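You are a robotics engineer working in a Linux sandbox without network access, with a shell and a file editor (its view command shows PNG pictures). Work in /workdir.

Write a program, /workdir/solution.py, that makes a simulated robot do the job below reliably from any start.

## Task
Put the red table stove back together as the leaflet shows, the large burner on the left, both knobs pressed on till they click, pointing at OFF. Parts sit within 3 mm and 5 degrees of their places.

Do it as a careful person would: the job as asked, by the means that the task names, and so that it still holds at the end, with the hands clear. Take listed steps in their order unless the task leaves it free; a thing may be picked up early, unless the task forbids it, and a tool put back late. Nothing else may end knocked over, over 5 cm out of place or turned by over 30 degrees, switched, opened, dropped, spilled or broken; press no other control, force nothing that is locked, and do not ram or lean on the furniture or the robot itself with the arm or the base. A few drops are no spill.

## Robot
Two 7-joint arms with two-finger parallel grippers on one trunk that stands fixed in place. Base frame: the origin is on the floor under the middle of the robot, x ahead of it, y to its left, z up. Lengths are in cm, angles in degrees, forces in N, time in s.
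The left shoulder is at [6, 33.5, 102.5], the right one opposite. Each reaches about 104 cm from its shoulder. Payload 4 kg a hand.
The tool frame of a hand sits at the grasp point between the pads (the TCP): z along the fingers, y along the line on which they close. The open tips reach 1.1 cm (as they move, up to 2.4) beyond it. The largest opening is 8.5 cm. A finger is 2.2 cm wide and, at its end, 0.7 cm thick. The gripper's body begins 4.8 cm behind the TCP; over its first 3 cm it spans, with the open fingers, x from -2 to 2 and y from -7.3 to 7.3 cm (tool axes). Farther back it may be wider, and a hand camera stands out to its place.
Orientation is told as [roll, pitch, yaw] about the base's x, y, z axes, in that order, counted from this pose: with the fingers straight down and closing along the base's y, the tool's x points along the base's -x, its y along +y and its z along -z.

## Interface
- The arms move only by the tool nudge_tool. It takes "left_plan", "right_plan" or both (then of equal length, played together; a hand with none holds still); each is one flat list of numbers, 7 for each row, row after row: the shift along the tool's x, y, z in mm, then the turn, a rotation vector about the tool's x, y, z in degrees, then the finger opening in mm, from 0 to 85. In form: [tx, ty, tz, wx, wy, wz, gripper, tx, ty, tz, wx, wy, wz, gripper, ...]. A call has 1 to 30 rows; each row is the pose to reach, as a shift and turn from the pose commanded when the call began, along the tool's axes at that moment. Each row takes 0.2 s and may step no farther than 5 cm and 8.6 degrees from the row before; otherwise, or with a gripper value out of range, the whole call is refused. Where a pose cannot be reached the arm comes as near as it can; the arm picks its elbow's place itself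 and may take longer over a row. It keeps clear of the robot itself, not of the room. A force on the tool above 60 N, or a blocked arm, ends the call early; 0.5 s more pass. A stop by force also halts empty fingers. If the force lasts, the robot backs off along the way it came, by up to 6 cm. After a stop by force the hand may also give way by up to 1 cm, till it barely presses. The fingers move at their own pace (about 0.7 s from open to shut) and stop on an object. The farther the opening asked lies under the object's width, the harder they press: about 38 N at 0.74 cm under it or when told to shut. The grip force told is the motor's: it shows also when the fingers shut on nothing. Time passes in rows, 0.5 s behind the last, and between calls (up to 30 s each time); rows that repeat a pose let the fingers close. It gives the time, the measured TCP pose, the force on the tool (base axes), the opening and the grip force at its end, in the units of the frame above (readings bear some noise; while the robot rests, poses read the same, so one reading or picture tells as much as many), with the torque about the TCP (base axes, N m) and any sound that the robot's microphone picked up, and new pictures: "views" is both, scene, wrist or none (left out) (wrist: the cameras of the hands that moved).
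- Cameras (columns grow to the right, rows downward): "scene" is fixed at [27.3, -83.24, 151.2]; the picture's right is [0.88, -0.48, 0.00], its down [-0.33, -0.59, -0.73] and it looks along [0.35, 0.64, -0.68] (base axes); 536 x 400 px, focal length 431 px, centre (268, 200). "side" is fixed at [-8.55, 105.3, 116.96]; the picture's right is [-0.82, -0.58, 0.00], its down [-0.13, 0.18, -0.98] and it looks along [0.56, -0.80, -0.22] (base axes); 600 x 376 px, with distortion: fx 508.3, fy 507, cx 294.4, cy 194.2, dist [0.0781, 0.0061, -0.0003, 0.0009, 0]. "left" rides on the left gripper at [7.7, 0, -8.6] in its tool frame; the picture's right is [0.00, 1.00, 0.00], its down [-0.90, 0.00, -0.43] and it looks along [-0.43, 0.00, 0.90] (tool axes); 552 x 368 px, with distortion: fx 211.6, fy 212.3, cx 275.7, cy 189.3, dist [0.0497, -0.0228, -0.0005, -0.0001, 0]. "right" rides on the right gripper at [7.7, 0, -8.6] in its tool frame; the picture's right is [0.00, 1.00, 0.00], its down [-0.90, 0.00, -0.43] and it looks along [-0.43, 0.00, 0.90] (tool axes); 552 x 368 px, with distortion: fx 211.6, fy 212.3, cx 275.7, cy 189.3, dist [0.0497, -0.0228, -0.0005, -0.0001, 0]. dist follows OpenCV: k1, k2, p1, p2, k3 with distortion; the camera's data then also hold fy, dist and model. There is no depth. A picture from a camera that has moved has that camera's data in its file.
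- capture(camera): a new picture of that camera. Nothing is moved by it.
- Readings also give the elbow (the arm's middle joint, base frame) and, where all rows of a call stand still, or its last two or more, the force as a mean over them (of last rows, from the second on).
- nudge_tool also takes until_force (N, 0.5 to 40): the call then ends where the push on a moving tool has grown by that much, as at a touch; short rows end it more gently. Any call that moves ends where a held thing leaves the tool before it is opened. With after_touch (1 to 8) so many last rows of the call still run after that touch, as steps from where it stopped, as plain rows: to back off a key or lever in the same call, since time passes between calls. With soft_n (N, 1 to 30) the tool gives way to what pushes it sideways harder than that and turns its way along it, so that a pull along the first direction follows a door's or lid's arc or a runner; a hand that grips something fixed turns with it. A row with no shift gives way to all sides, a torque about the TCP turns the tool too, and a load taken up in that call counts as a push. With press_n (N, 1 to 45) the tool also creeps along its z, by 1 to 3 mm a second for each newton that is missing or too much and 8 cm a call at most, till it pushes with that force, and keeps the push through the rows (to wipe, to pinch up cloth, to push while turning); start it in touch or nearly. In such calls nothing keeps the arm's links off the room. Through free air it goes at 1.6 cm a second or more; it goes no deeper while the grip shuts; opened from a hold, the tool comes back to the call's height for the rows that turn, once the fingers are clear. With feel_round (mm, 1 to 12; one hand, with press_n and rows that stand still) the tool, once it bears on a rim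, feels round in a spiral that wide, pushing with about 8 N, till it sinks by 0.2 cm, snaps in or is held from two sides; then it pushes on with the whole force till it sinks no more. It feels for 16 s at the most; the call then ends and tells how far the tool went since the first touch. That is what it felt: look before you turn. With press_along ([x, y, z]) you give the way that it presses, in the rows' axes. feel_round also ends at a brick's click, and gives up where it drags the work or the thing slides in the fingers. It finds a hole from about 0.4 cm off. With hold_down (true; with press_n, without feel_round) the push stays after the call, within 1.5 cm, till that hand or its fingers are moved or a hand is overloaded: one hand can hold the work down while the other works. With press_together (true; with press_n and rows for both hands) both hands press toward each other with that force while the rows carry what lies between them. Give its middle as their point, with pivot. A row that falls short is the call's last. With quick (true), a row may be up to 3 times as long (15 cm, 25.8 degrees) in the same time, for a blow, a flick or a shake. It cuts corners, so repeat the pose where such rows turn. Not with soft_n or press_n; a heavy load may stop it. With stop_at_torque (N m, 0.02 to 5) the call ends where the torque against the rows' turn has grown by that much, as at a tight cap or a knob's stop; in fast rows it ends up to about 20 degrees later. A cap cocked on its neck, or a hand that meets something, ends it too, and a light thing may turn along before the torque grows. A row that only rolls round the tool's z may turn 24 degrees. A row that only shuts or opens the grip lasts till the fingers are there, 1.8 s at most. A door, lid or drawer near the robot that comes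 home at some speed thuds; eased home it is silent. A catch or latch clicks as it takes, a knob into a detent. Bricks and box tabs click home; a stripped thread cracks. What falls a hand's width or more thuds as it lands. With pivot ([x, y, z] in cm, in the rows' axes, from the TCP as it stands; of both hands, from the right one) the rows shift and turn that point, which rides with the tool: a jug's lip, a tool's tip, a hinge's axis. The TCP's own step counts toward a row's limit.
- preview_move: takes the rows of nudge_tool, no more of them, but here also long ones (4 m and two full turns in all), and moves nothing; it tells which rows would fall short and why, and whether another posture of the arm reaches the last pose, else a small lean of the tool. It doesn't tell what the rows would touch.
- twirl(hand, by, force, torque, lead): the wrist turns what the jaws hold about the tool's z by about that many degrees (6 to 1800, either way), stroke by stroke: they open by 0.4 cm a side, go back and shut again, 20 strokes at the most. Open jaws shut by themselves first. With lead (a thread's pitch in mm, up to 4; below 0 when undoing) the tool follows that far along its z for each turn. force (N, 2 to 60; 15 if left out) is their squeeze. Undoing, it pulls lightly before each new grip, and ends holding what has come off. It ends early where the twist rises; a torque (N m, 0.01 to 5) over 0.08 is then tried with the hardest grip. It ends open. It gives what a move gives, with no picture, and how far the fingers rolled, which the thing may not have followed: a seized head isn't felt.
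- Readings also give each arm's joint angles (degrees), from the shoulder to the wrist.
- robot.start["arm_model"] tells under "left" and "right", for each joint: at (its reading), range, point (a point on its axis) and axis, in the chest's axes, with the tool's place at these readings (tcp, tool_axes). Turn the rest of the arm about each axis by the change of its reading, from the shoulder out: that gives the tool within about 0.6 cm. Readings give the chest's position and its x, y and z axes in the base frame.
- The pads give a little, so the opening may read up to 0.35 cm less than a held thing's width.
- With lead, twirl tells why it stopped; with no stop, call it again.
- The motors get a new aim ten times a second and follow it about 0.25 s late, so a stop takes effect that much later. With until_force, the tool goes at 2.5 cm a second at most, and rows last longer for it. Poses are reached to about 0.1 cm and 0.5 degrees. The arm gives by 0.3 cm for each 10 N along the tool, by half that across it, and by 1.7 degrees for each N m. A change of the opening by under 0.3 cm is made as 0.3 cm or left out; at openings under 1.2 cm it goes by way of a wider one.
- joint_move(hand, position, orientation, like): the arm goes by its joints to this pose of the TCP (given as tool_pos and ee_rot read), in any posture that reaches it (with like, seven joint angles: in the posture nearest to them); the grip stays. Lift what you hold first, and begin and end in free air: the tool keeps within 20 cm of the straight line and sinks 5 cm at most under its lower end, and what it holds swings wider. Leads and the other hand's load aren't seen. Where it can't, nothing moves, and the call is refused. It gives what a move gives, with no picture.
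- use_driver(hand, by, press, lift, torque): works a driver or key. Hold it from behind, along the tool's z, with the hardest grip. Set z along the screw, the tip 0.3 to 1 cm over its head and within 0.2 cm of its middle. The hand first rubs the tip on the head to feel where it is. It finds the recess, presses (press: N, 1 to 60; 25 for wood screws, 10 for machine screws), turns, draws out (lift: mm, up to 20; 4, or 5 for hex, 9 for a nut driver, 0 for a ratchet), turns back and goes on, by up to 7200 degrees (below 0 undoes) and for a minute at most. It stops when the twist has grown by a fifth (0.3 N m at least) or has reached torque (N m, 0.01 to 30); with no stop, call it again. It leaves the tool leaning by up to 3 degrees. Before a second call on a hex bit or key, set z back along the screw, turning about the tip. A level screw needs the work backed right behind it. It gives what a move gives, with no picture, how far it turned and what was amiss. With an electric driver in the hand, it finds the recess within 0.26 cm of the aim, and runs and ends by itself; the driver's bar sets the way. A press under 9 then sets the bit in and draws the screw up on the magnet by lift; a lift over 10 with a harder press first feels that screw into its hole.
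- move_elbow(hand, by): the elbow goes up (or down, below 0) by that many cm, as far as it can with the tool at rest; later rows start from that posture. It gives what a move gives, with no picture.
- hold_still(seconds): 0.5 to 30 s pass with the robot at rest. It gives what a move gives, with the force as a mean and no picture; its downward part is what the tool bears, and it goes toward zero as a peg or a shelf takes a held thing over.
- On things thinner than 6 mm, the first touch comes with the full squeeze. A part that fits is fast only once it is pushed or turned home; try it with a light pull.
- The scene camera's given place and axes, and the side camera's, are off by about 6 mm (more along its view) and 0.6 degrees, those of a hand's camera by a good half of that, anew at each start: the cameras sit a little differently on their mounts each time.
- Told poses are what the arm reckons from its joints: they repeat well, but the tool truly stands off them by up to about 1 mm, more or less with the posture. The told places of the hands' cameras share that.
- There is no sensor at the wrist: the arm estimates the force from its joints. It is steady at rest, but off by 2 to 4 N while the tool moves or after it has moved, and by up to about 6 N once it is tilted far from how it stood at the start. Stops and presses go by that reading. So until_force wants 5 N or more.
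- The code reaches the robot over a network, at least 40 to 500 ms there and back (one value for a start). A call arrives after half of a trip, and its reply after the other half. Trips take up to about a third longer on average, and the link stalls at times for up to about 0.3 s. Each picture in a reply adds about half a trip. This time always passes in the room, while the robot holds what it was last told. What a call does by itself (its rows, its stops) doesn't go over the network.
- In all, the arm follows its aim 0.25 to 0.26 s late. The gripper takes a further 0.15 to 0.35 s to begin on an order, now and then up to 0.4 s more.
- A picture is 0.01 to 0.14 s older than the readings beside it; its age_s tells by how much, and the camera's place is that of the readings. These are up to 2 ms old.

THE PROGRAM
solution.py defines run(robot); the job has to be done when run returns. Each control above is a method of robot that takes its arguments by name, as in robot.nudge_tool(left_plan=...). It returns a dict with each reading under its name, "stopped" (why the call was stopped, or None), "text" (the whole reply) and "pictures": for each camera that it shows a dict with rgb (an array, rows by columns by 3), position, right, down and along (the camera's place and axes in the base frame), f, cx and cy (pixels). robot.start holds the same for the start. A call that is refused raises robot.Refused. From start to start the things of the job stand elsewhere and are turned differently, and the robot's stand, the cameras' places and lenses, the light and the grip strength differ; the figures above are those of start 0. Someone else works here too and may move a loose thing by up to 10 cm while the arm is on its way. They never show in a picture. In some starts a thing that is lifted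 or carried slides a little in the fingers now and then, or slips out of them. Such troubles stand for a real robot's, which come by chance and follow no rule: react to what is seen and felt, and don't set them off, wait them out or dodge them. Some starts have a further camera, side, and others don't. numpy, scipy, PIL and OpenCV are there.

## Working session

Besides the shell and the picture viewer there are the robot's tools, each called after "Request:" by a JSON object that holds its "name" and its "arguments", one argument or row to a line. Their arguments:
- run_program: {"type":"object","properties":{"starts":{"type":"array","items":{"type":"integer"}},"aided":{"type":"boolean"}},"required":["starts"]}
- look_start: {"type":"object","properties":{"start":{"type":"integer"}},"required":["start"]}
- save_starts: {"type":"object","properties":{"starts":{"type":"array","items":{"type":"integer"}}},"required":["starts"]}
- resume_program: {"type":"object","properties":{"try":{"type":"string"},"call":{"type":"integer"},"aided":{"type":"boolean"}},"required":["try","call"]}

Start 0 reads:
time: 0.0
left_tool_pos: [43.42, 15.15, 104.89]
left_ee_rot: [0.0, 0.0, 0.0]
left_contact_force: [0.0, 0.0, 0.0]
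left_ft_torque: [0.0, 0.0, 0.0]
left_gripper_width: 8.51
left_grip_force: 0.0
left_joint angles: [-0.4, 18.4, -35.4, 87.5, 10.8, 77.5, 144.0]
left_elbow: [18.89, 33.8, 142.49]
right_tool_pos: [42.41, -17.69, 110.23]
right_ee_rot: [0.1, 0.0, 0.0]
right_contact_force: [0.0, 0.0, 0.0]
right_ft_torque: [0.0, 0.0, 0.0]
right_gripper_width: 8.51
right_grip_force: 0.0
right_joint angles: [-11.5, 16.1, -46.2, 82.4, 11.5, 86.3, 145.7]
right_elbow: [16.8, -36.0, 143.02]
chest position: [0.01, -0.0, 102.48]
chest axes: [[1.0, 0.0, 0.0], [0.0, 1.0, 0.0], [0.0, 0.0, 1.0]]
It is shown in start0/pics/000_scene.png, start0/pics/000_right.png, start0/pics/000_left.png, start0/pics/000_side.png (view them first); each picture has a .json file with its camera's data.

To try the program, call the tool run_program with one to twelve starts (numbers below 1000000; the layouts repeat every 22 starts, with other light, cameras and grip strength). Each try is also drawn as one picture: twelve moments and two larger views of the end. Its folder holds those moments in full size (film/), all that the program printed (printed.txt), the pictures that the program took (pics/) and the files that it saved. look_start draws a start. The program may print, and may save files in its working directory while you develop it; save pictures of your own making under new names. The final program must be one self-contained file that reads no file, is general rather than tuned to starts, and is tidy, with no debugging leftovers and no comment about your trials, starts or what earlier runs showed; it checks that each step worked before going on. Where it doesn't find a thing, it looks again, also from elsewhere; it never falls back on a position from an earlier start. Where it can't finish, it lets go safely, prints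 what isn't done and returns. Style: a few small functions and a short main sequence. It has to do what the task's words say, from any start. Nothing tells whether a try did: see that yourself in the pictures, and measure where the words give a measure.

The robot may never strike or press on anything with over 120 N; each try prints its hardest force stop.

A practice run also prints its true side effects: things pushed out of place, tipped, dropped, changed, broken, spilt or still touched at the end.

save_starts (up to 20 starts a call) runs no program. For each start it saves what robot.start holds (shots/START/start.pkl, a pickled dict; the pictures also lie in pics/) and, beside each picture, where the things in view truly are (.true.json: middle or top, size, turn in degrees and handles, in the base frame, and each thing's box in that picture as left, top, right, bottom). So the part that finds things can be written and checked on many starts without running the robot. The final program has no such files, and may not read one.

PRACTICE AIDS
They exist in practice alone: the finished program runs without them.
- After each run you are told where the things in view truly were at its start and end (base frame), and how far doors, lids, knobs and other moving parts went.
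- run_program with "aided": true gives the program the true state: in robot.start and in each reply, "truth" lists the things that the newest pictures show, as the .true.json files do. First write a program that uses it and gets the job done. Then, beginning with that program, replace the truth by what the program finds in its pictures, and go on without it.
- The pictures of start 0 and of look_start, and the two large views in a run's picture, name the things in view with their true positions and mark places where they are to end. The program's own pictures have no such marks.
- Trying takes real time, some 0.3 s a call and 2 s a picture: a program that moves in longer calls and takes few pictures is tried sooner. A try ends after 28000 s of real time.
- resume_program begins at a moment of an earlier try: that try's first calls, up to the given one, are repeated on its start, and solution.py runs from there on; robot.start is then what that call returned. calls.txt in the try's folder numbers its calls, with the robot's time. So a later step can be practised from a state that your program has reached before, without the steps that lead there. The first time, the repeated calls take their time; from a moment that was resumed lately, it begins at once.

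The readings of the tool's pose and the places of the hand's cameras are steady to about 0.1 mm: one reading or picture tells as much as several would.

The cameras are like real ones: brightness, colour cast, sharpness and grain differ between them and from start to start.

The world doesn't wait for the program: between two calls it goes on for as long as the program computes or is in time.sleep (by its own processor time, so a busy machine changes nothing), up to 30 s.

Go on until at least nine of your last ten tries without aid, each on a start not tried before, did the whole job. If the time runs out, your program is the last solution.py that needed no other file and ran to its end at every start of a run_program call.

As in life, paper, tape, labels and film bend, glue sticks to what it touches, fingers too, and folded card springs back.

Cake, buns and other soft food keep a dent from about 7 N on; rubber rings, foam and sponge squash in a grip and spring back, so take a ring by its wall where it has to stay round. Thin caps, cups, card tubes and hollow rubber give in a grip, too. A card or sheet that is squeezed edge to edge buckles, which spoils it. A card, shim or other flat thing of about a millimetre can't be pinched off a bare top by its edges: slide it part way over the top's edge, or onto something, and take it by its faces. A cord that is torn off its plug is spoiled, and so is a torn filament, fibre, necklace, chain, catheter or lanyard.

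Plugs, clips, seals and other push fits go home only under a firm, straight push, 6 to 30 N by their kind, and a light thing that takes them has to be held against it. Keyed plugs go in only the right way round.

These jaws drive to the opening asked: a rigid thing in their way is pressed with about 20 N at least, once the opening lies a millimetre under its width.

```bash
cd /workdir; ls -laR . | head -50; for f in start0/pics/*.json; do echo $f; cat $f; echo; done
```

```text
.:
total 16
drwxr-xr-x  4 agent agent 4096 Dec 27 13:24 .
drwxr-xr-x 22 root  root  4096 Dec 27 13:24 ..
drwxr-xr-x  2 agent agent 4096 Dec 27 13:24 pics
drwxr-xr-x  3 agent agent 4096 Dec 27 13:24 start0

./pics:
total 8
drwxr-xr-x 2 agent agent 4096 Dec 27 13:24 .
drwxr-xr-x 4 agent agent 4096 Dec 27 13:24 ..

./start0:
total 12
drwxr-xr-x 3 agent agent 4096 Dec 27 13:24 .
drwxr-xr-x 4 agent agent 4096 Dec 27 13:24 ..
drwxr-xr-x 2 agent agent 4096 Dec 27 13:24 pics

./start0/pics:
total 1268
drwxr-xr-x 2 agent agent   4096 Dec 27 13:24 .
drwxr-xr-x 3 agent agent   4096 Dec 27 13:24 ..
-rw-r--r-- 1 agent agent    268 Jan  1  1970 000_left.json
-rw-r--r-- 1 agent agent 258135 Jan  1  1970 000_left.png
-rw-r--r-- 1 agent agent    275 Jan  1  1970 000_right.json
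-rw-r--r-- 1 agent agent 295247 Jan  1  1970 000_right.png
-rw-r--r-- 1 agent agent    195 Jan  1  1970 000_scene.json
-rw-r--r-- 1 agent agent 381884 Jan  1  1970 000_scene.png
-rw-r--r-- 1 agent agent    275 Jan  1  1970 000_side.json
-rw-r--r-- 1 agent agent 324299 Jan  1  1970 000_side.png
start0/pics/000_left.json
{"position": [35.7, 15.15, 113.56], "right": [-0.001, 1.0, 0.001], "down": [0.903, 0.0004, 0.4296], "along": [0.4296, 0.0014, -0.903], "f": 211.6, "cx": 275.7, "cy": 189.3, "fy": 212.3, "dist": [0.0497, -0.0228, -0.0005, -0.0001, 0], "model": "radial", "age_s": 0.051}
start0/pics/000_right.json
{"position": [34.76, -17.66, 118.82], "right": [-0.0009, 1.0, 0.0025], "down": [0.9028, -0.0003, 0.4302], "along": [0.4302, 0.0026, -0.9028], "f": 211.6, "cx": 275.7, "cy": 189.3, "fy": 212.3, "dist": [0.0497, -0.0228, -0.0005, -0.0001, 0], "model": "radial", "age_s": 0.024}
start0/pics/000_scene.json
{"position": [27.3, -83.24, 151.2], "right": [0.8763, -0.4819, 0.0], "down": [-0.3268, -0.5943, -0.7349], "along": [0.3541, 0.6439, -0.6782], "f": 430.7, "cx": 268.0, "cy": 200.0, "age_s": 0.038}
start0/pics/000_side.json
{"position": [-8.55, 105.3, 116.96], "right": [-0.8173, -0.5762, 0.0], "down": [-0.1261, 0.1789, -0.9758], "along": [0.5623, -0.7975, -0.2188], "f": 508.3, "cx": 294.4, "cy": 194.2, "fy": 507.0, "dist": [0.0781, 0.0061, -0.0003, 0.0009, 0], "model": "radial", "age_s": 0.032}
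```

View /workdir/start0/pics/000_scene.png

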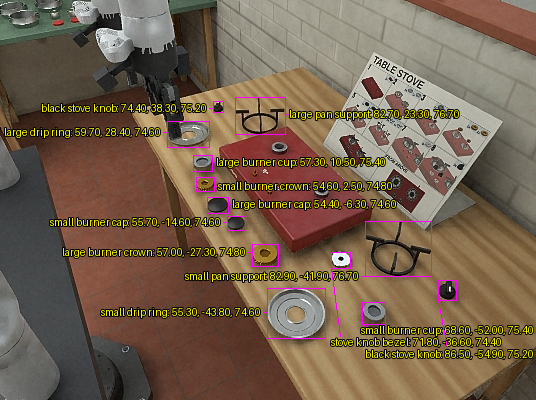

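View /workdir/start0/pics/000_right.png

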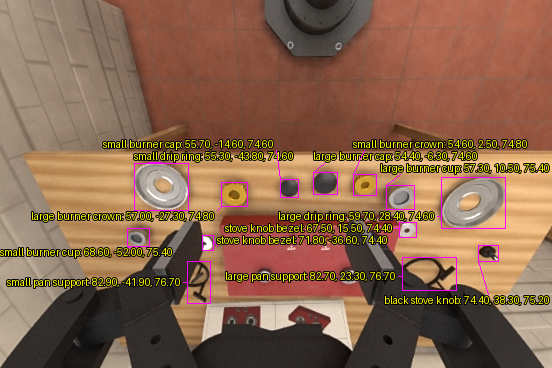

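View /workdir/start0/pics/000_left.png

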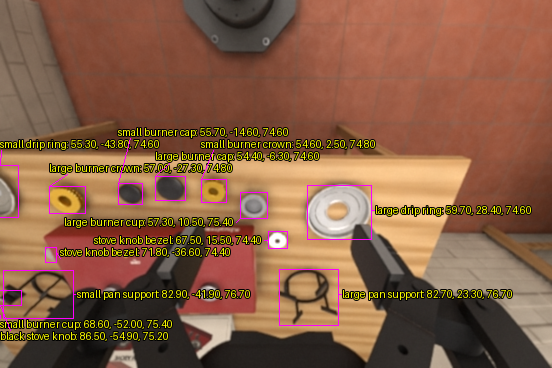

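View /workdir/start0/pics/000_side.png

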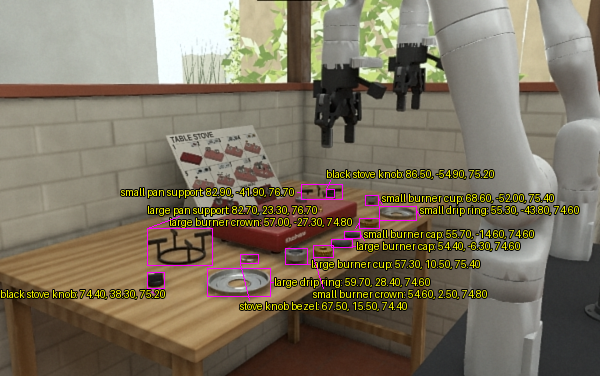

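Request:
{"name": "save_starts", "arguments": {
  "starts": [0,1,2,3,4,5,6,7,8,9,10,11]
}}

```text
shots/0: start.pkl, pics/000_scene.true.json, pics/000_right.true.json, pics/000_left.true.json, pics/000_side.true.json
shots/1: start.pkl, pics/000_scene.true.json, pics/000_right.true.json, pics/000_left.true.json, pics/000_side.true.json
shots/2: start.pkl, pics/000_scene.true.json, pics/000_right.true.json, pics/000_left.true.json, pics/000_side.true.json
shots/3: start.pkl, pics/000_scene.true.json, pics/000_right.true.json, pics/000_left.true.json, pics/000_side.true.json
shots/4: start.pkl, pics/000_scene.true.json, pics/000_right.true.json, pics/000_left.true.json, pics/000_side.true.json
shots/5: start.pkl, pics/000_scene.true.json, pics/000_right.true.json, pics/000_left.true.json, pics/000_side.true.json
shots/6: start.pkl, pics/000_scene.true.json, pics/000_right.true.json, pics/000_left.true.json, pics/000_side.true.json
shots/7: start.pkl, pics/000_scene.true.json, pics/000_right.true.json, pics/000_left.true.json, pics/000_side.true.json
shots/8: start.pkl, pics/000_scene.true.json, pics/000_right.true.json, pics/000_left.true.json, pics/000_side.true.json
shots/9: start.pkl, pics/000_scene.true.json, pics/000_right.true.json, pics/000_left.true.json, pics/000_side.true.json
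shots/10: start.pkl, pics/000_scene.true.json, pics/000_right.true.json, pics/000_left.true.json, pics/000_side.true.json
shots/11: start.pkl, pics/000_scene.true.json, pics/000_right.true.json, pics/000_left.true.json, pics/000_side.true.json
```

```bash
cd /workdir; nproc; free -g; python3 -c "
import sys, numpy, scipy, cv2, PIL
print(sys.version, numpy.__version__, scipy.__version__, cv2.__version__, PIL.__version__)"; pip list 2>/dev/null | head -50
```

```text
2
               total        used        free      shared  buff/cache   available
Mem:               3           0           3           0           0           3
Swap:              0           0           0
3.13.15 (main, Aug  5 2026, 12:25:43) [GCC 15.3.0] 2.3.5 1.16.1 4.12.0 12.3.0
```

```bash
cd /workdir; ls -R shots/0; python3 -c "
import json
for c in ['scene','right']:
    d=json.load(open(f'shots/0/pics/000_{c}.true.json'))
    print(type(d))
    if isinstance(d,dict):
        for k,v in d.items():
            if isinstance(v,list):
                for x in v: print(k,x)
            else: print(k,v)
    else:
        for x in d: print(x)
import pickle
s=pickle.load(open('shots/0/start.pkl','rb'))
for k,v in s.items():
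    if k=='pictures':
        for c,p in v.items(): print(c,{a:(b if a!='rgb' else b.shape) for a,b in p.items()})
    else: print(k,repr(v))
"
```

```text
shots/0:
pics
start.pkl

shots/0/pics:
000_left.json
000_left.png
000_left.true.json
000_right.json
000_right.png
000_right.true.json
000_scene.json
000_scene.png
000_scene.true.json
000_side.json
000_side.png
000_side.true.json
<class 'dict'>
time_s 0.0
things {'name': 'large drip ring', 'centre': [59.7, 28.4, 74.6], 'size': [13.4, 13.4, 1.2], 'yaw': 165.0, 'tilt': 0, 'foot_top_z': [74.0, 75.2], 'box': [167, 121, 209, 147]}
things {'name': 'large burner cup', 'centre': [57.3, 10.5, 75.4], 'size': [5.4, 5.4, 2.8], 'yaw': -82.0, 'tilt': 0, 'foot_top_z': [74.0, 76.8], 'box': [193, 155, 212, 171]}
things {'name': 'large burner crown', 'centre': [57.0, -27.3, 74.8], 'size': [5.8, 5.8, 1.7], 'yaw': -68.0, 'tilt': 0, 'foot_top_z': [74.0, 75.7], 'box': [252, 244, 278, 266]}
things {'name': 'large burner cap', 'centre': [54.4, -6.3, 74.6], 'size': [5.4, 5.4, 1.2], 'yaw': 157.0, 'tilt': 0, 'foot_top_z': [74.0, 75.2], 'box': [207, 197, 228, 213]}
things {'name': 'large pan support', 'centre': [82.7, 23.3, 76.7], 'size': [11.8, 11.8, 5.5], 'yaw': -70.0, 'tilt': 0, 'foot_top_z': [74.0, 79.5], 'box': [235, 97, 285, 134]}
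things {'name': 'stove knob bezel', 'centre': [67.5, 15.5, 74.4], 'size': [4.4, 4.4, 0.8], 'yaw': -108.0, 'tilt': 0, 'foot_top_z': [74.0, 74.8]}
things {'name': 'small drip ring', 'centre': [55.3, -43.8, 74.6], 'size': [11.8, 11.8, 1.2], 'yaw': -166.0, 'tilt': 0, 'foot_top_z': [74.0, 75.2], 'box': [267, 288, 325, 338]}
things {'name': 'small burner cup', 'centre': [68.6, -52.0, 75.4], 'size': [4.4, 4.4, 2.8], 'yaw': -169.0, 'tilt': 0, 'foot_top_z': [74.0, 76.8], 'box': [362, 302, 385, 324]}
things {'name': 'small burner crown', 'centre': [54.6, 2.5, 74.8], 'size': [4.8, 4.8, 1.7], 'yaw': 173.0, 'tilt': 0, 'foot_top_z': [74.0, 75.7], 'box': [196, 177, 214, 191]}
things {'name': 'small burner cap', 'centre': [55.7, -14.6, 74.6], 'size': [4.4, 4.4, 1.2], 'yaw': -24.0, 'tilt': 0, 'foot_top_z': [74.0, 75.2], 'box': [227, 216, 245, 230]}
things {'name': 'small pan support', 'centre': [82.9, -41.9, 76.7], 'size': [10.6, 10.6, 5.5], 'yaw': 88.0, 'tilt': 0, 'foot_top_z': [74.0, 79.5], 'box': [365, 221, 431, 276]}
things {'name': 'stove knob bezel', 'centre': [71.8, -36.6, 74.4], 'size': [4.4, 4.4, 0.8], 'yaw': 160.0, 'tilt': 0, 'foot_top_z': [74.0, 74.8], 'box': [331, 252, 350, 268]}
things {'name': 'black stove knob', 'centre': [74.4, 38.3, 75.2], 'size': [3.4, 3.4, 2.5], 'yaw': -39.0, 'tilt': 0, 'foot_top_z': [74.0, 76.5], 'box': [213, 101, 223, 112]}
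things {'name': 'black stove knob', 'centre': [86.5, -54.9, 75.2], 'size': [3.4, 3.4, 2.5], 'yaw': 135.0, 'tilt': 0, 'foot_top_z': [74.0, 76.5], 'box': [438, 280, 456, 300]}
<class 'dict'>
time_s 0.0
things {'name': 'large drip ring', 'centre': [59.7, 28.4, 74.6], 'size': [13.4, 13.4, 1.2], 'yaw': 165.0, 'tilt': 0, 'foot_top_z': [74.0, 75.2], 'box': [441, 177, 505, 228]}
things {'name': 'large burner cup', 'centre': [57.3, 10.5, 75.4], 'size': [5.4, 5.4, 2.8], 'yaw': -82.0, 'tilt': 0, 'foot_top_z': [74.0, 76.8], 'box': [386, 185, 414, 209]}
things {'name': 'large burner crown', 'centre': [57.0, -27.3, 74.8], 'size': [5.8, 5.8, 1.7], 'yaw': -68.0, 'tilt': 0, 'foot_top_z': [74.0, 75.7], 'box': [221, 182, 247, 206]}
things {'name': 'large burner cap', 'centre': [54.4, -6.3, 74.6], 'size': [5.4, 5.4, 1.2], 'yaw': 157.0, 'tilt': 0, 'foot_top_z': [74.0, 75.2], 'box': [313, 172, 337, 194]}
things {'name': 'large pan support', 'centre': [82.7, 23.3, 76.7], 'size': [11.8, 11.8, 5.5], 'yaw': -70.0, 'tilt': 0, 'foot_top_z': [74.0, 79.5], 'box': [402, 257, 456, 290]}
things {'name': 'stove knob bezel', 'centre': [67.5, 15.5, 74.4], 'size': [4.4, 4.4, 0.8], 'yaw': -108.0, 'tilt': 0, 'foot_top_z': [74.0, 74.8], 'box': [399, 222, 416, 237]}
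things {'name': 'small drip ring', 'centre': [55.3, -43.8, 74.6], 'size': [11.8, 11.8, 1.2], 'yaw': -166.0, 'tilt': 0, 'foot_top_z': [74.0, 75.2], 'box': [134, 163, 188, 210]}
things {'name': 'small burner cup', 'centre': [68.6, -52.0, 75.4], 'size': [4.4, 4.4, 2.8], 'yaw': -169.0, 'tilt': 0, 'foot_top_z': [74.0, 76.8], 'box': [127, 228, 149, 246]}
things {'name': 'small burner crown', 'centre': [54.6, 2.5, 74.8], 'size': [4.8, 4.8, 1.7], 'yaw': 173.0, 'tilt': 0, 'foot_top_z': [74.0, 75.7], 'box': [353, 174, 376, 195]}
things {'name': 'small burner cap', 'centre': [55.7, -14.6, 74.6], 'size': [4.4, 4.4, 1.2], 'yaw': -24.0, 'tilt': 0, 'foot_top_z': [74.0, 75.2], 'box': [280, 179, 298, 197]}
things {'name': 'small pan support', 'centre': [82.9, -41.9, 76.7], 'size': [10.6, 10.6, 5.5], 'yaw': 88.0, 'tilt': 0, 'foot_top_z': [74.0, 79.5], 'box': [187, 261, 210, 303]}
things {'name': 'stove knob bezel', 'centre': [71.8, -36.6, 74.4], 'size': [4.4, 4.4, 0.8], 'yaw': 160.0, 'tilt': 0, 'foot_top_z': [74.0, 74.8], 'box': [202, 235, 213, 250]}
things {'name': 'black stove knob', 'centre': [74.4, 38.3, 75.2], 'size': [3.4, 3.4, 2.5], 'yaw': -39.0, 'tilt': 0, 'foot_top_z': [74.0, 76.5], 'box': [478, 245, 498, 261]}
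things {'name': 'black stove knob', 'centre': [86.5, -54.9, 75.2], 'size': [3.4, 3.4, 2.5], 'yaw': 135.0, 'tilt': 0, 'foot_top_z': [74.0, 76.5]}
stopped None
text 'time: 0.0\nleft_tool_pos: [43.42, 15.15, 104.89]\nleft_ee_rot: [0.0, 0.0, 0.0]\nleft_contact_force: [0.0, 0.0, 0.0]\nleft_ft_torque: [0.0, 0.0, 0.0]\nleft_gripper_width: 8.51\nleft_grip_force: 0.0\nleft_joint angles: [-0.4, 18.4, -35.4, 87.5, 10.8, 77.5, 144.0]\nleft_elbow: [18.89, 33.8, 142.49]\nright_tool_pos: [42.41, -17.69, 110.23]\nright_ee_rot: [0.1, 0.0, 0.0]\nright_contact_force: [0.0, 0.0, 0.0]\nright_ft_torque: [0.0, 0.0, 0.0]\nright_gripper_width: 8.51\nright_grip_force: 0.0\nright_joint angles: [-11.5, 16.1, -46.2, 82.4, 11.5, 86.3, 145.7]\nright_elbow: [16.8, -36.0, 143.02]\nchest position: [0.01, -0.0, 102.48]\nchest axes: [[1.0, 0.0, 0.0], [0.0, 1.0, 0.0], [0.0, 0.0, 1.0]]'
time 0.0
left_tool_pos [43.42, 15.15, 104.89]
left_ee_rot [0.0, 0.0, 0.0]
left_contact_force [0.0, 0.0, 0.0]
left_ft_torque [0.0, 0.0, 0.0]
left_gripper_width 8.51
left_grip_force 0.0
left_joint angles [-0.4, 18.4, -35.4, 87.5, 10.8, 77.5, 144.0]
left_elbow [18.89, 33.8, 142.49]
right_tool_pos [42.41, -17.69, 110.23]
right_ee_rot [0.1, 0.0, 0.0]
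right_contact_force [0.0, 0.0, 0.0]
right_ft_torque [0.0, 0.0, 0.0]
right_gripper_width 8.51
right_grip_force 0.0
right_joint angles [-11.5, 16.1, -46.2, 82.4, 11.5, 86.3, 145.7]
right_elbow [16.8, -36.0, 143.02]
chest position [0.01, -0.0, 102.48]
chest axes [[1.0, 0.0, 0.0], [0.0, 1.0, 0.0], [0.0, 0.0, 1.0]]
scene {'position': array([ 27.3 , -83.24, 151.2 ]), 'right': array([ 0.8763, -0.4819,  0.    ]), 'down': array([-0.3268, -0.5943, -0.7349]), 'along': array([ 0.3541,  0.6439, -0.6782]), 'f': 430.7, 'cx': 268.0, 'cy': 200.0, 'age_s': 0.038, 'rgb': (400, 536, 3)}
right {'position': array([ 34.76, -17.66, 118.82]), 'right': array([-9.0e-04,  1.0e+00,  2.5e-03]), 'down': array([ 9.028e-01, -3.000e-04,  4.302e-01]), 'along': array([ 0.4302,  0.0026, -0.9028]), 'f': 211.6, 'cx': 275.7, 'cy': 189.3, 'fy': 212.3, 'dist': array([ 0.0497, -0.0228, -0.0005, -0.0001,  0.    ]), 'model': 'radial', 'age_s': 0.024, 'rgb': (368, 552, 3)}
left {'position': array([ 35.7 ,  15.15, 113.56]), 'right': array([-0.001,  1.   ,  0.001]), 'down': array([9.030e-01, 4.000e-04, 4.296e-01]), 'along': array([ 0.4296,  0.0014, -0.903 ]), 'f': 211.6, 'cx': 275.7, 'cy': 189.3, 'fy': 212.3, 'dist': array([ 0.0497, -0.0228, -0.0005, -0.0001,  0.    ]), 'model': 'radial', 'age_s': 0.051, 'rgb': (368, 552, 3)}
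side {'position': array([ -8.55, 105.3 , 116.96]), 'right': array([-0.8173, -0.5762,  0.    ]), 'down': array([-0.1261,  0.1789, -0.9758]), 'along': array([ 0.5623, -0.7975, -0.2188]), 'f': 508.3, 'cx': 294.4, 'cy': 194.2, 'fy': 507.0, 'dist': array([ 0.0781,  0.0061, -0.0003,  0.0009,  0.    ]), 'model': 'radial', 'age_s': 0.032, 'rgb': (376, 600, 3)}
arm_model {'left': {'at': [-0.43, 18.41, -35.44, 87.53, 10.81, 77.5, 144.01], 'range': [[-175.0, 175.0], [-126.0, 126.0], [-175.0, 175.0], [2.0, 145.0], [-175.0, 175.0], [-117.0, 117.0], [-175.0, 175.0]], 'point': [[6.0, 33.0, -12.84], [6.0, 33.54, 0.0], [12.64, 34.22, 19.96], [18.93, 33.75, 40.04], [35.06, 21.28, 35.65], [43.42, 15.19, 33.36], [43.41, 15.17, 16.61]], 'axis': [[0.0, 0.0, -1.0], [-0.0074, 1.0, 0.0], [0.3158, 0.0023, 0.9488], [0.5441, 0.8188, -0.1831], [0.7902, -0.5735, -0.2163], [0.5874, 0.8093, 0.0], [0.0002, -0.0001, -1.0]], 'slides': [False, False, False, False, False, False, False], 'tcp': [43.41, 15.17, 2.41], 'tool_axes': [[-1.0, -0.0003, -0.0002], [-0.0003, 1.0, -0.0001], [0.0002, -0.0001, -1.0]]}, 'right': {'at': [-11.54, 16.08, -46.24, 82.42, 11.53, 86.3, 145.73], 'range': [[-175.0, 175.0], [-126.0, 126.0], [-175.0, 175.0], [2.0, 145.0], [-175.0, 175.0], [-117.0, 117.0], [-175.0, 175.0]], 'point': [[6.0, -33.0, -12.84], [5.89, -33.53, 0.0], [11.47, -35.32, 20.22], [16.84, -35.96, 40.56], [33.68, -23.72, 39.37], [42.4, -17.75, 38.7], [42.4, -17.71, 21.95]], 'axis': [[0.0, 0.0, 1.0], [0.2, 0.9798, 0.0], [-0.2714, 0.0554, -0.9609], [-0.5417, 0.8165, 0.2], [-0.8244, -0.5624, 0.0631], [-0.5635, 0.8261, 0.0006], [-0.0008, -0.0013, 1.0]], 'slides': [False, False, False, False, False, False, False], 'tcp': [42.41, -17.69, 7.75], 'tool_axes': [[-1.0, -0.0005, -0.0008], [-0.0005, 1.0, 0.0013], [0.0008, 0.0013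, -1.0]]}}
```

Request:
{"name": "save_starts", "arguments": {
  "starts": [12,13,14,15,16,17,18,19,20,21]
}}

```text
shots/12: start.pkl, pics/000_scene.true.json, pics/000_right.true.json, pics/000_left.true.json, pics/000_side.true.json
shots/13: start.pkl, pics/000_scene.true.json, pics/000_right.true.json, pics/000_left.true.json, pics/000_side.true.json
shots/14: start.pkl, pics/000_scene.true.json, pics/000_right.true.json, pics/000_left.true.json, pics/000_side.true.json
shots/15: start.pkl, pics/000_scene.true.json, pics/000_right.true.json, pics/000_left.true.json, pics/000_side.true.json
shots/16: start.pkl, pics/000_scene.true.json, pics/000_right.true.json, pics/000_left.true.json, pics/000_side.true.json
shots/17: start.pkl, pics/000_scene.true.json, pics/000_right.true.json, pics/000_left.true.json, pics/000_side.true.json
shots/18: start.pkl, pics/000_scene.true.json, pics/000_right.true.json, pics/000_left.true.json, pics/000_side.true.json
shots/19: start.pkl, pics/000_scene.true.json, pics/000_right.true.json, pics/000_left.true.json, pics/000_side.true.json
shots/20: start.pkl, pics/000_scene.true.json, pics/000_right.true.json, pics/000_left.true.json, pics/000_side.true.json
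shots/21: start.pkl, pics/000_scene.true.json, pics/000_right.true.json, pics/000_left.true.json, pics/000_side.true.json
```

```bash
cd /workdir; mkdir -p tmp; python3 -c "
from PIL import Image
im=Image.open('shots/0/pics/000_scene.png'); im.resize((im.width*3,im.height*3),Image.LANCZOS).save('tmp/a.png')
W=Image.new('RGB',(536*3,400*4))
for i in range(12):
    W.paste(Image.open(f'shots/{i}/pics/000_scene.png').resize((536,400)),((i%3)*536,(i//3)*400))
W.save('tmp/b.png')
"
```

```text
(no output)
```

View /workdir/tmp/a.png

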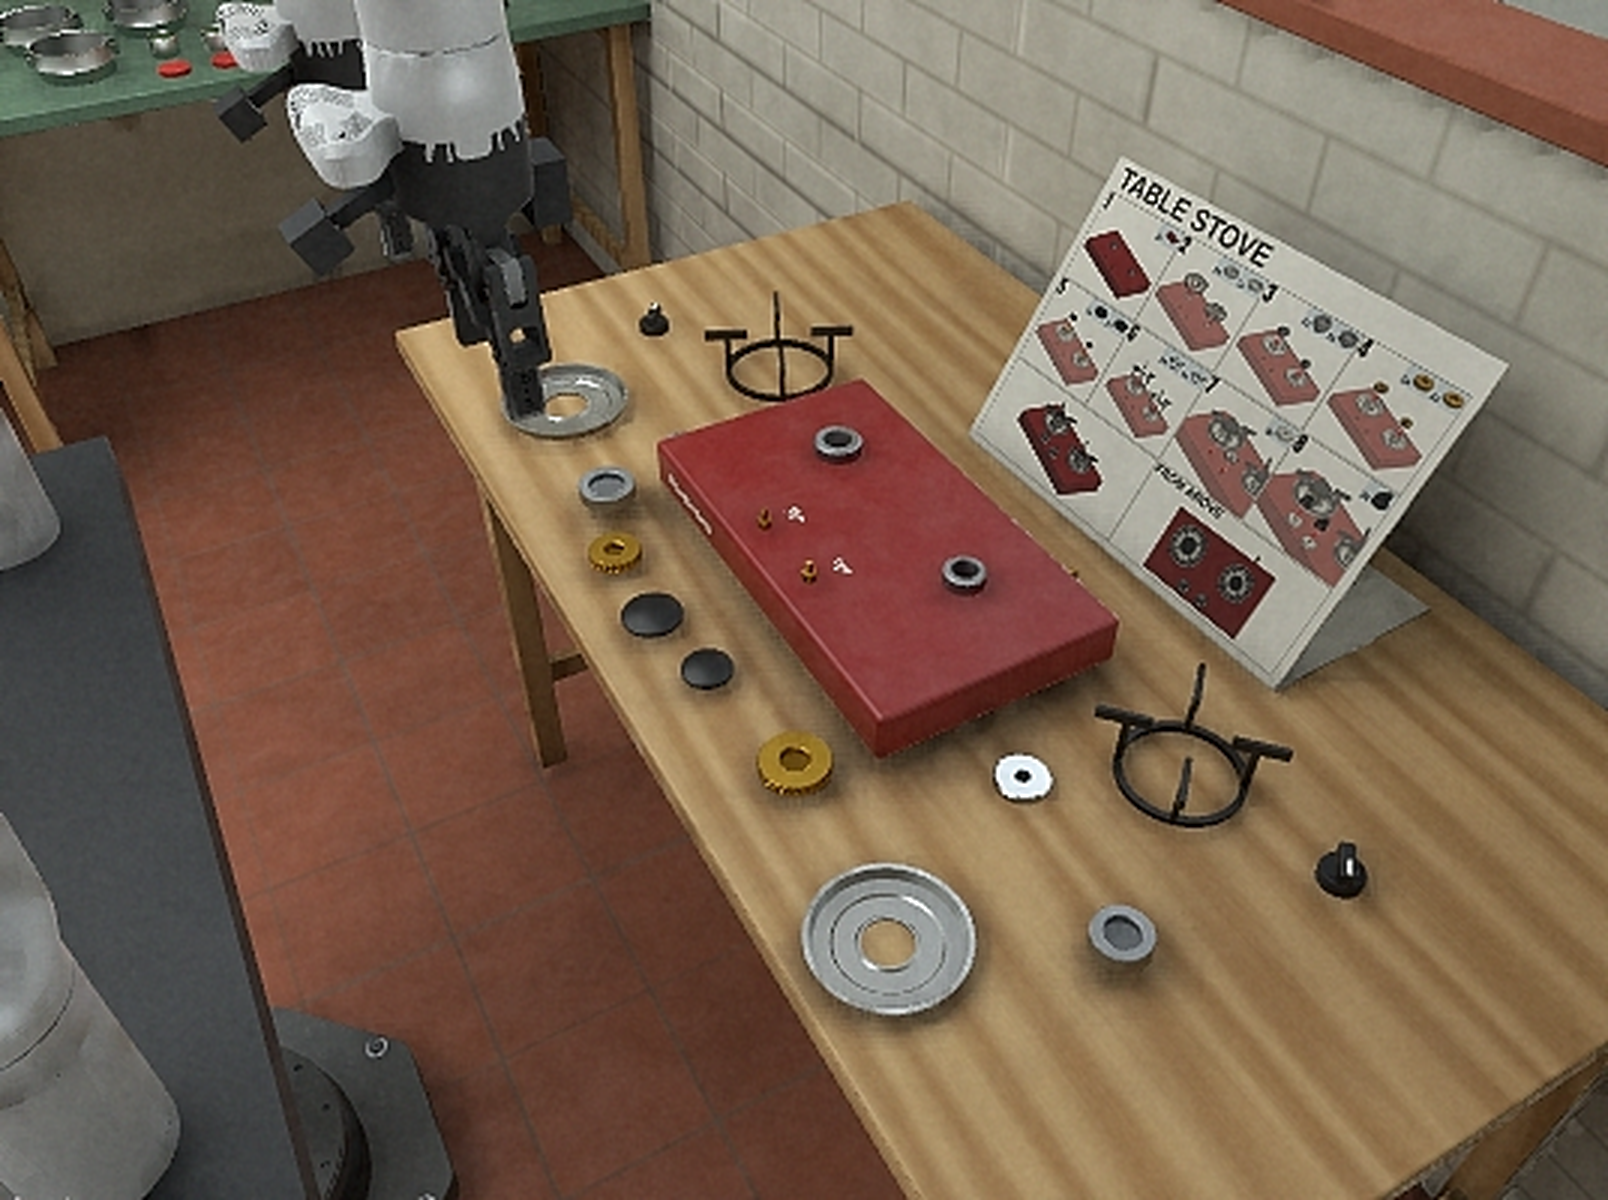

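View /workdir/tmp/b.png

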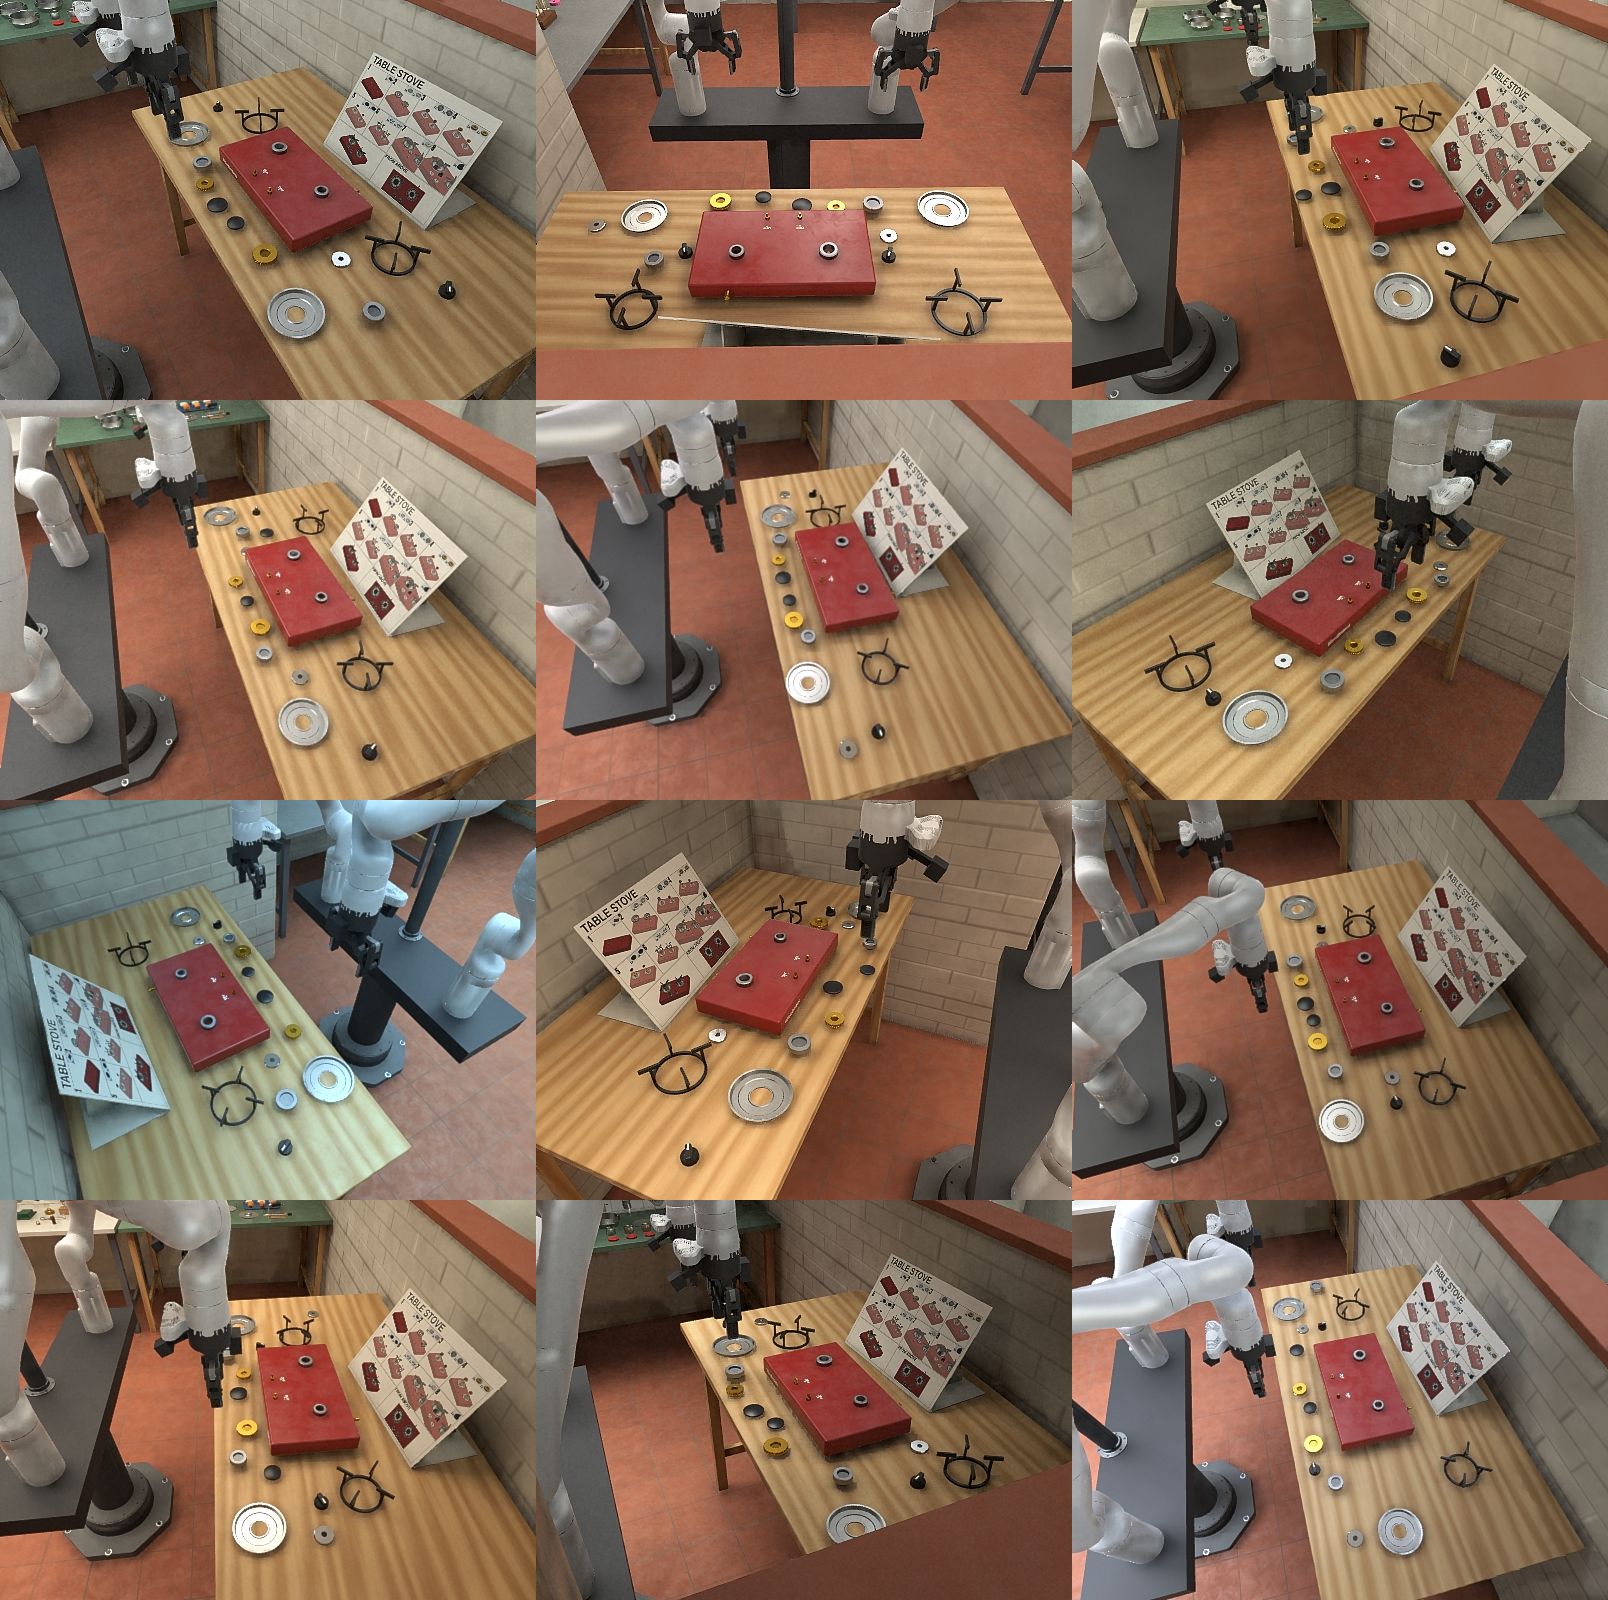

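```bash
cd /workdir; cat > tmp/stats.py <<'E'
import json,pickle,glob,numpy as np,collections
D=collections.defaultdict(list)
for i in range(22):
    s=pickle.load(open(f'shots/{i}/start.pkl','rb'))
    things={}
    for f in glob.glob(f'shots/{i}/pics/*.true.json'):
        d=json.load(open(f))
        for t in d['things']:
            things[(t['name'],tuple(t['centre']))]=t
        if set(d)-{'time_s','things'}: print(set(d))
    print(i,len(things),s['left_tool_pos'],s['right_tool_pos'],s['left_ee_rot'],s['right_ee_rot'],s['chest position'],{c:(p['rgb'].shape[:2],p['f'],np.round(p.get('dist',[0])[:2],3).tolist()) for c,p in s['pictures'].items() if c in('left','right')}, 'side' in s['pictures'])
    for (n,c),t in things.items(): D[n].append(list(c)+t['size']+t['foot_top_z']+[t['tilt']])
for n,v in D.items():
    v=np.array(v); print(n,len(v)); print('  min',v.min(0)); print('  max',v.max(0))
E
python3 tmp/stats.py
```

```text
0 14 [43.42, 15.15, 104.89] [42.41, -17.69, 110.23] [0.0, 0.0, 0.0] [0.1, 0.0, 0.0] [0.01, -0.0, 102.48] {'right': ((368, 552), 211.6, [0.05, -0.023]), 'left': ((368, 552), 211.6, [0.05, -0.023])} True
1 14 [45.68, 29.43, 104.83] [42.8, -16.6, 108.23] [0.0, 0.0, 0.0] [0.1, 0.1, 0.0] [-0.0, 0.0, 102.49] {'right': ((368, 552), 211.6, [0.05, -0.023]), 'left': ((368, 552), 211.6, [0.05, -0.023])} True
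2 15 [43.33, 15.32, 106.72] [47.0, -27.34, 102.91] [0.0, 0.0, -0.1] [0.0, -0.1, -0.1] [0.02, 0.0, 102.49] {'right': ((368, 552), 211.6, [0.05, -0.023]), 'left': ((368, 552), 211.6, [0.05, -0.023])} True
3 15 [46.41, 28.23, 105.47] [43.07, -15.97, 109.37] [0.0, 0.0, -0.1] [0.0, 0.1, -0.1] [0.01, 0.01, 102.47] {'right': ((368, 552), 211.6, [0.05, -0.023]), 'left': ((368, 552), 211.6, [0.05, -0.023])} True
4 14 [44.63, 11.1, 104.63] [38.16, -25.69, 111.47] [0.0, 0.0, 0.0] [0.0, -0.1, 0.0] [-0.0, -0.01, 102.47] {'right': ((368, 552), 211.6, [0.05, -0.023]), 'left': ((368, 552), 211.6, [0.05, -0.023])} True
5 15 [42.75, 16.9, 110.55] [49.8, -21.77, 103.5] [0.0, 0.0, 0.0] [0.0, 0.0, 0.0] [-0.0, -0.0, 102.47] {'right': ((368, 552), 211.6, [0.05, -0.023]), 'left': ((368, 552), 211.6, [0.05, -0.023])} True
6 15 [48.79, 23.95, 107.38] [52.23, -15.02, 103.76] [-0.2, -0.1, 0.0] [-0.1, 0.0, -0.1] [-0.01, -0.01, 102.48] {'right': ((368, 552), 211.6, [0.05, -0.023]), 'left': ((368, 552), 211.6, [0.05, -0.023])} True
7 15 [43.32, 15.3, 111.1] [51.85, -16.18, 100.75] [0.1, 0.1, 0.0] [0.0, -0.1, 0.0] [-0.0, -0.02, 102.47] {'right': ((368, 552), 211.6, [0.05, -0.023]), 'left': ((368, 552), 211.6, [0.05, -0.023])} True
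8 15 [43.21, 15.74, 106.75] [46.02, -28.98, 104.76] [0.0, 0.0, 0.0] [0.0, 0.0, -0.2] [0.0, 0.0, 102.48] {'right': ((368, 552), 211.6, [0.05, -0.023]), 'left': ((368, 552), 211.6, [0.05, -0.023])} True
9 15 [45.09, 8.93, 102.83] [51.37, -39.67, 104.33] [0.0, 0.0, -0.1] [0.0, 0.0, 0.1] [-0.01, -0.01, 102.48] {'right': ((368, 552), 211.6, [0.05, -0.023]), 'left': ((368, 552), 211.6, [0.05, -0.023])} True
10 14 [47.52, 33.28, 101.33] [44.32, -12.22, 109.42] [0.0, -0.1, 0.0] [0.0, 0.0, 0.0] [-0.0, -0.0, 102.47] {'right': ((368, 552), 211.6, [0.05, -0.023]), 'left': ((368, 552), 211.6, [0.05, -0.023])} True
11 15 [47.1, 27.24, 107.09] [44.8, -10.28, 105.29] [0.0, -0.1, -0.1] [0.0, 0.0, 0.0] [-0.01, 0.01, 102.47] {'right': ((368, 552), 211.6, [0.05, -0.023]), 'left': ((368, 552), 211.6, [0.05, -0.023])} True
12 15 [43.27, 15.65, 108.3] [47.72, -26.0, 100.71] [0.0, 0.0, 0.0] [0.0, 0.0, 0.0] [0.01, 0.01, 102.49] {'right': ((368, 552), 211.6, [0.05, -0.023]), 'left': ((368, 552), 211.6, [0.05, -0.023])} True
13 14 [43.73, 14.2, 106.05] [43.33, -15.35, 109.91] [0.0, 0.0, -0.1] [0.0, 0.0, -0.1] [0.0, 0.0, 102.5] {'right': ((368, 552), 211.6, [0.05, -0.023]), 'left': ((368, 552), 211.6, [0.05, -0.023])} True
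14 15 [52.59, 34.17, 101.59] [51.52, -17.33, 101.88] [0.0, 0.0, 0.0] [0.0, 0.0, -0.2] [-0.02, 0.01, 102.49] {'right': ((368, 552), 211.6, [0.05, -0.023]), 'left': ((368, 552), 211.6, [0.05, -0.023])} True
15 15 [41.92, 18.87, 106.97] [44.56, -11.55, 108.06] [0.0, 0.0, 0.0] [0.0, -0.1, 0.0] [-0.0, 0.01, 102.48] {'right': ((368, 552), 211.6, [0.05, -0.023]), 'left': ((368, 552), 211.6, [0.05, -0.023])} True
16 15 [48.74, 39.41, 103.33] [53.56, -9.17, 101.9] [0.0, 0.0, -0.1] [0.0, 0.0, -0.1] [-0.0, 0.01, 102.49] {'right': ((368, 552), 211.6, [0.05, -0.023]), 'left': ((368, 552), 211.6, [0.05, -0.023])} True
17 15 [42.97, 16.48, 110.76] [49.59, -22.29, 103.11] [0.0, -0.1, -0.1] [0.1, -0.1, -0.1] [0.01, -0.0, 102.48] {'right': ((368, 552), 211.6, [0.05, -0.023]), 'left': ((368, 552), 211.6, [0.05, -0.023])} True
18 15 [44.06, 13.03, 107.58] [52.08, -34.96, 101.48] [-0.1, 0.0, -0.1] [0.0, -0.1, 0.0] [0.01, -0.01, 102.48] {'right': ((368, 552), 211.6, [0.05, -0.023]), 'left': ((368, 552), 211.6, [0.05, -0.023])} True
19 15 [51.46, 17.57, 104.16] [46.44, -28.28, 106.21] [0.0, 0.0, 0.0] [0.0, 0.0, 0.0] [-0.0, -0.02, 102.48] {'right': ((368, 552), 211.6, [0.05, -0.023]), 'left': ((368, 552), 211.6, [0.05, -0.023])} True
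20 15 [46.96, 27.38, 108.11] [49.71, -21.88, 102.63] [0.1, 0.0, 0.0] [0.1, 0.0, 0.0] [-0.01, -0.01, 102.49] {'right': ((368, 552), 211.6, [0.05, -0.023]), 'left': ((368, 552), 211.6, [0.05, -0.023])} True
21 15 [51.43, 17.51, 104.6] [50.18, -20.84, 100.68] [0.0, 0.0, -0.1] [0.0, 0.1, -0.1] [-0.0, 0.0, 102.48] {'right': ((368, 552), 211.6, [0.05, -0.023]), 'left': ((368, 552), 211.6, [0.05, -0.023])} True
large drip ring 22
  min [54.9 20.5 74.6 13.4 13.4  1.2 74.  75.2  0. ]
  max [67.9 46.2 74.6 13.4 13.4  1.2 74.  75.2  0. ]
large burner cup 22
  min [52.8  4.7 75.4  5.4  5.4  2.8 74.  76.8  0. ]
  max [71.  55.5 75.4  5.4  5.4  2.8 74.  76.8  0. ]
large burner crown 22
  min [ 51.8 -35.9  74.8   5.8   5.8   1.7  74.   75.7   0. ]
  max [ 72.7 -11.1  74.8   5.8   5.8   1.7  74.   75.7   0. ]
large burner cap 22
  min [ 52.6 -12.6  74.6   5.4   5.4   1.2  74.   75.2   0. ]
  max [75.4 23.6 74.6  5.4  5.4  1.2 74.  75.2  0. ]
large pan support 22
  min [77.1 15.7 76.7 11.8 11.8  5.5 74.  79.5  0. ]
  max [95.6 44.2 76.7 11.8 11.8  5.5 74.  79.5  0. ]
stove knob bezel 44
  min [ 54.8 -67.7  74.4   4.4   4.4   0.8  74.   74.8   0. ]
  max [88.7 51.7 74.4  4.4  4.4  0.8 74.  74.8  0. ]
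small drip ring 22
  min [ 53.8 -58.5  74.6  11.8  11.8   1.2  74.   75.2   0. ]
  max [ 72.  -36.6  74.6  11.8  11.8   1.2  74.   75.2   0. ]
small burner cup 22
  min [ 51.6 -55.9  75.4   4.4   4.4   2.8  74.   76.8   0. ]
  max [ 75.  -22.2  75.4   4.4   4.4   2.8  74.   76.8   0. ]
small burner crown 22
  min [49.4 -3.4 74.8  4.8  4.8  1.7 74.  75.7  0. ]
  max [62.6 19.4 74.8  4.8  4.8  1.7 74.  75.7  0. ]
small burner cap 22
  min [ 50.  -40.   74.6   4.4   4.4   1.2  74.   75.2   0. ]
  max [62.4  7.  74.6  4.4  4.4  1.2 74.  75.2  0. ]
small pan support 22
  min [ 74.7 -52.4  76.7  10.6  10.6   5.5  74.   79.5   0. ]
  max [ 95.5 -29.   76.7  10.6  10.6   5.5  74.   79.5   0. ]
black stove knob 44
  min [ 53.5 -65.6  75.2   3.4   3.4   2.5  74.   76.5   0. ]
  max [97.5 57.9 75.2  3.4  3.4  2.5 74.  76.5  0. ]
red table stove 17
  min [ 74.  -15.   77.9  41.   23.    7.8  74.   81.8   0. ]
  max [79.   5.  77.9 41.  23.   7.8 74.  81.8  0. ]
```

Request:
{"name": "look_start", "arguments": {
  "start": 1
}}

```text
time: 0.0
left_tool_pos: [45.68, 29.43, 104.83]
left_ee_rot: [0.0, 0.0, 0.0]
left_contact_force: [0.0, 0.0, 0.0]
left_ft_torque: [0.0, 0.0, 0.0]
left_gripper_width: 8.53
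left_grip_force: 0.1
left_joint angles: [132.2, -45.7, 79.4, 92.9, 44.9, 95.5, 128.3]
left_elbow: [26.71, 54.29, 132.27]
right_tool_pos: [42.8, -16.6, 108.23]
right_ee_rot: [0.1, 0.1, 0.0]
right_contact_force: [0.0, 0.0, 0.0]
right_ft_torque: [0.0, 0.0, 0.0]
right_gripper_width: 8.53
right_grip_force: 0.1
right_joint angles: [-9.9, 18.0, -46.6, 84.2, 12.9, 83.5, 143.2]
right_elbow: [18.19, -35.89, 142.59]
chest position: [-0.0, 0.0, 102.49]
chest axes: [[1.0, 0.0, 0.0], [0.0, 1.0, 0.0], [0.0, 0.0, 1.0]]
pictures: runs/003_start1/pics/000_scene.png, runs/003_start1/pics/000_right.png, runs/003_start1/pics/000_left.png, runs/003_start1/pics/000_side.png
```

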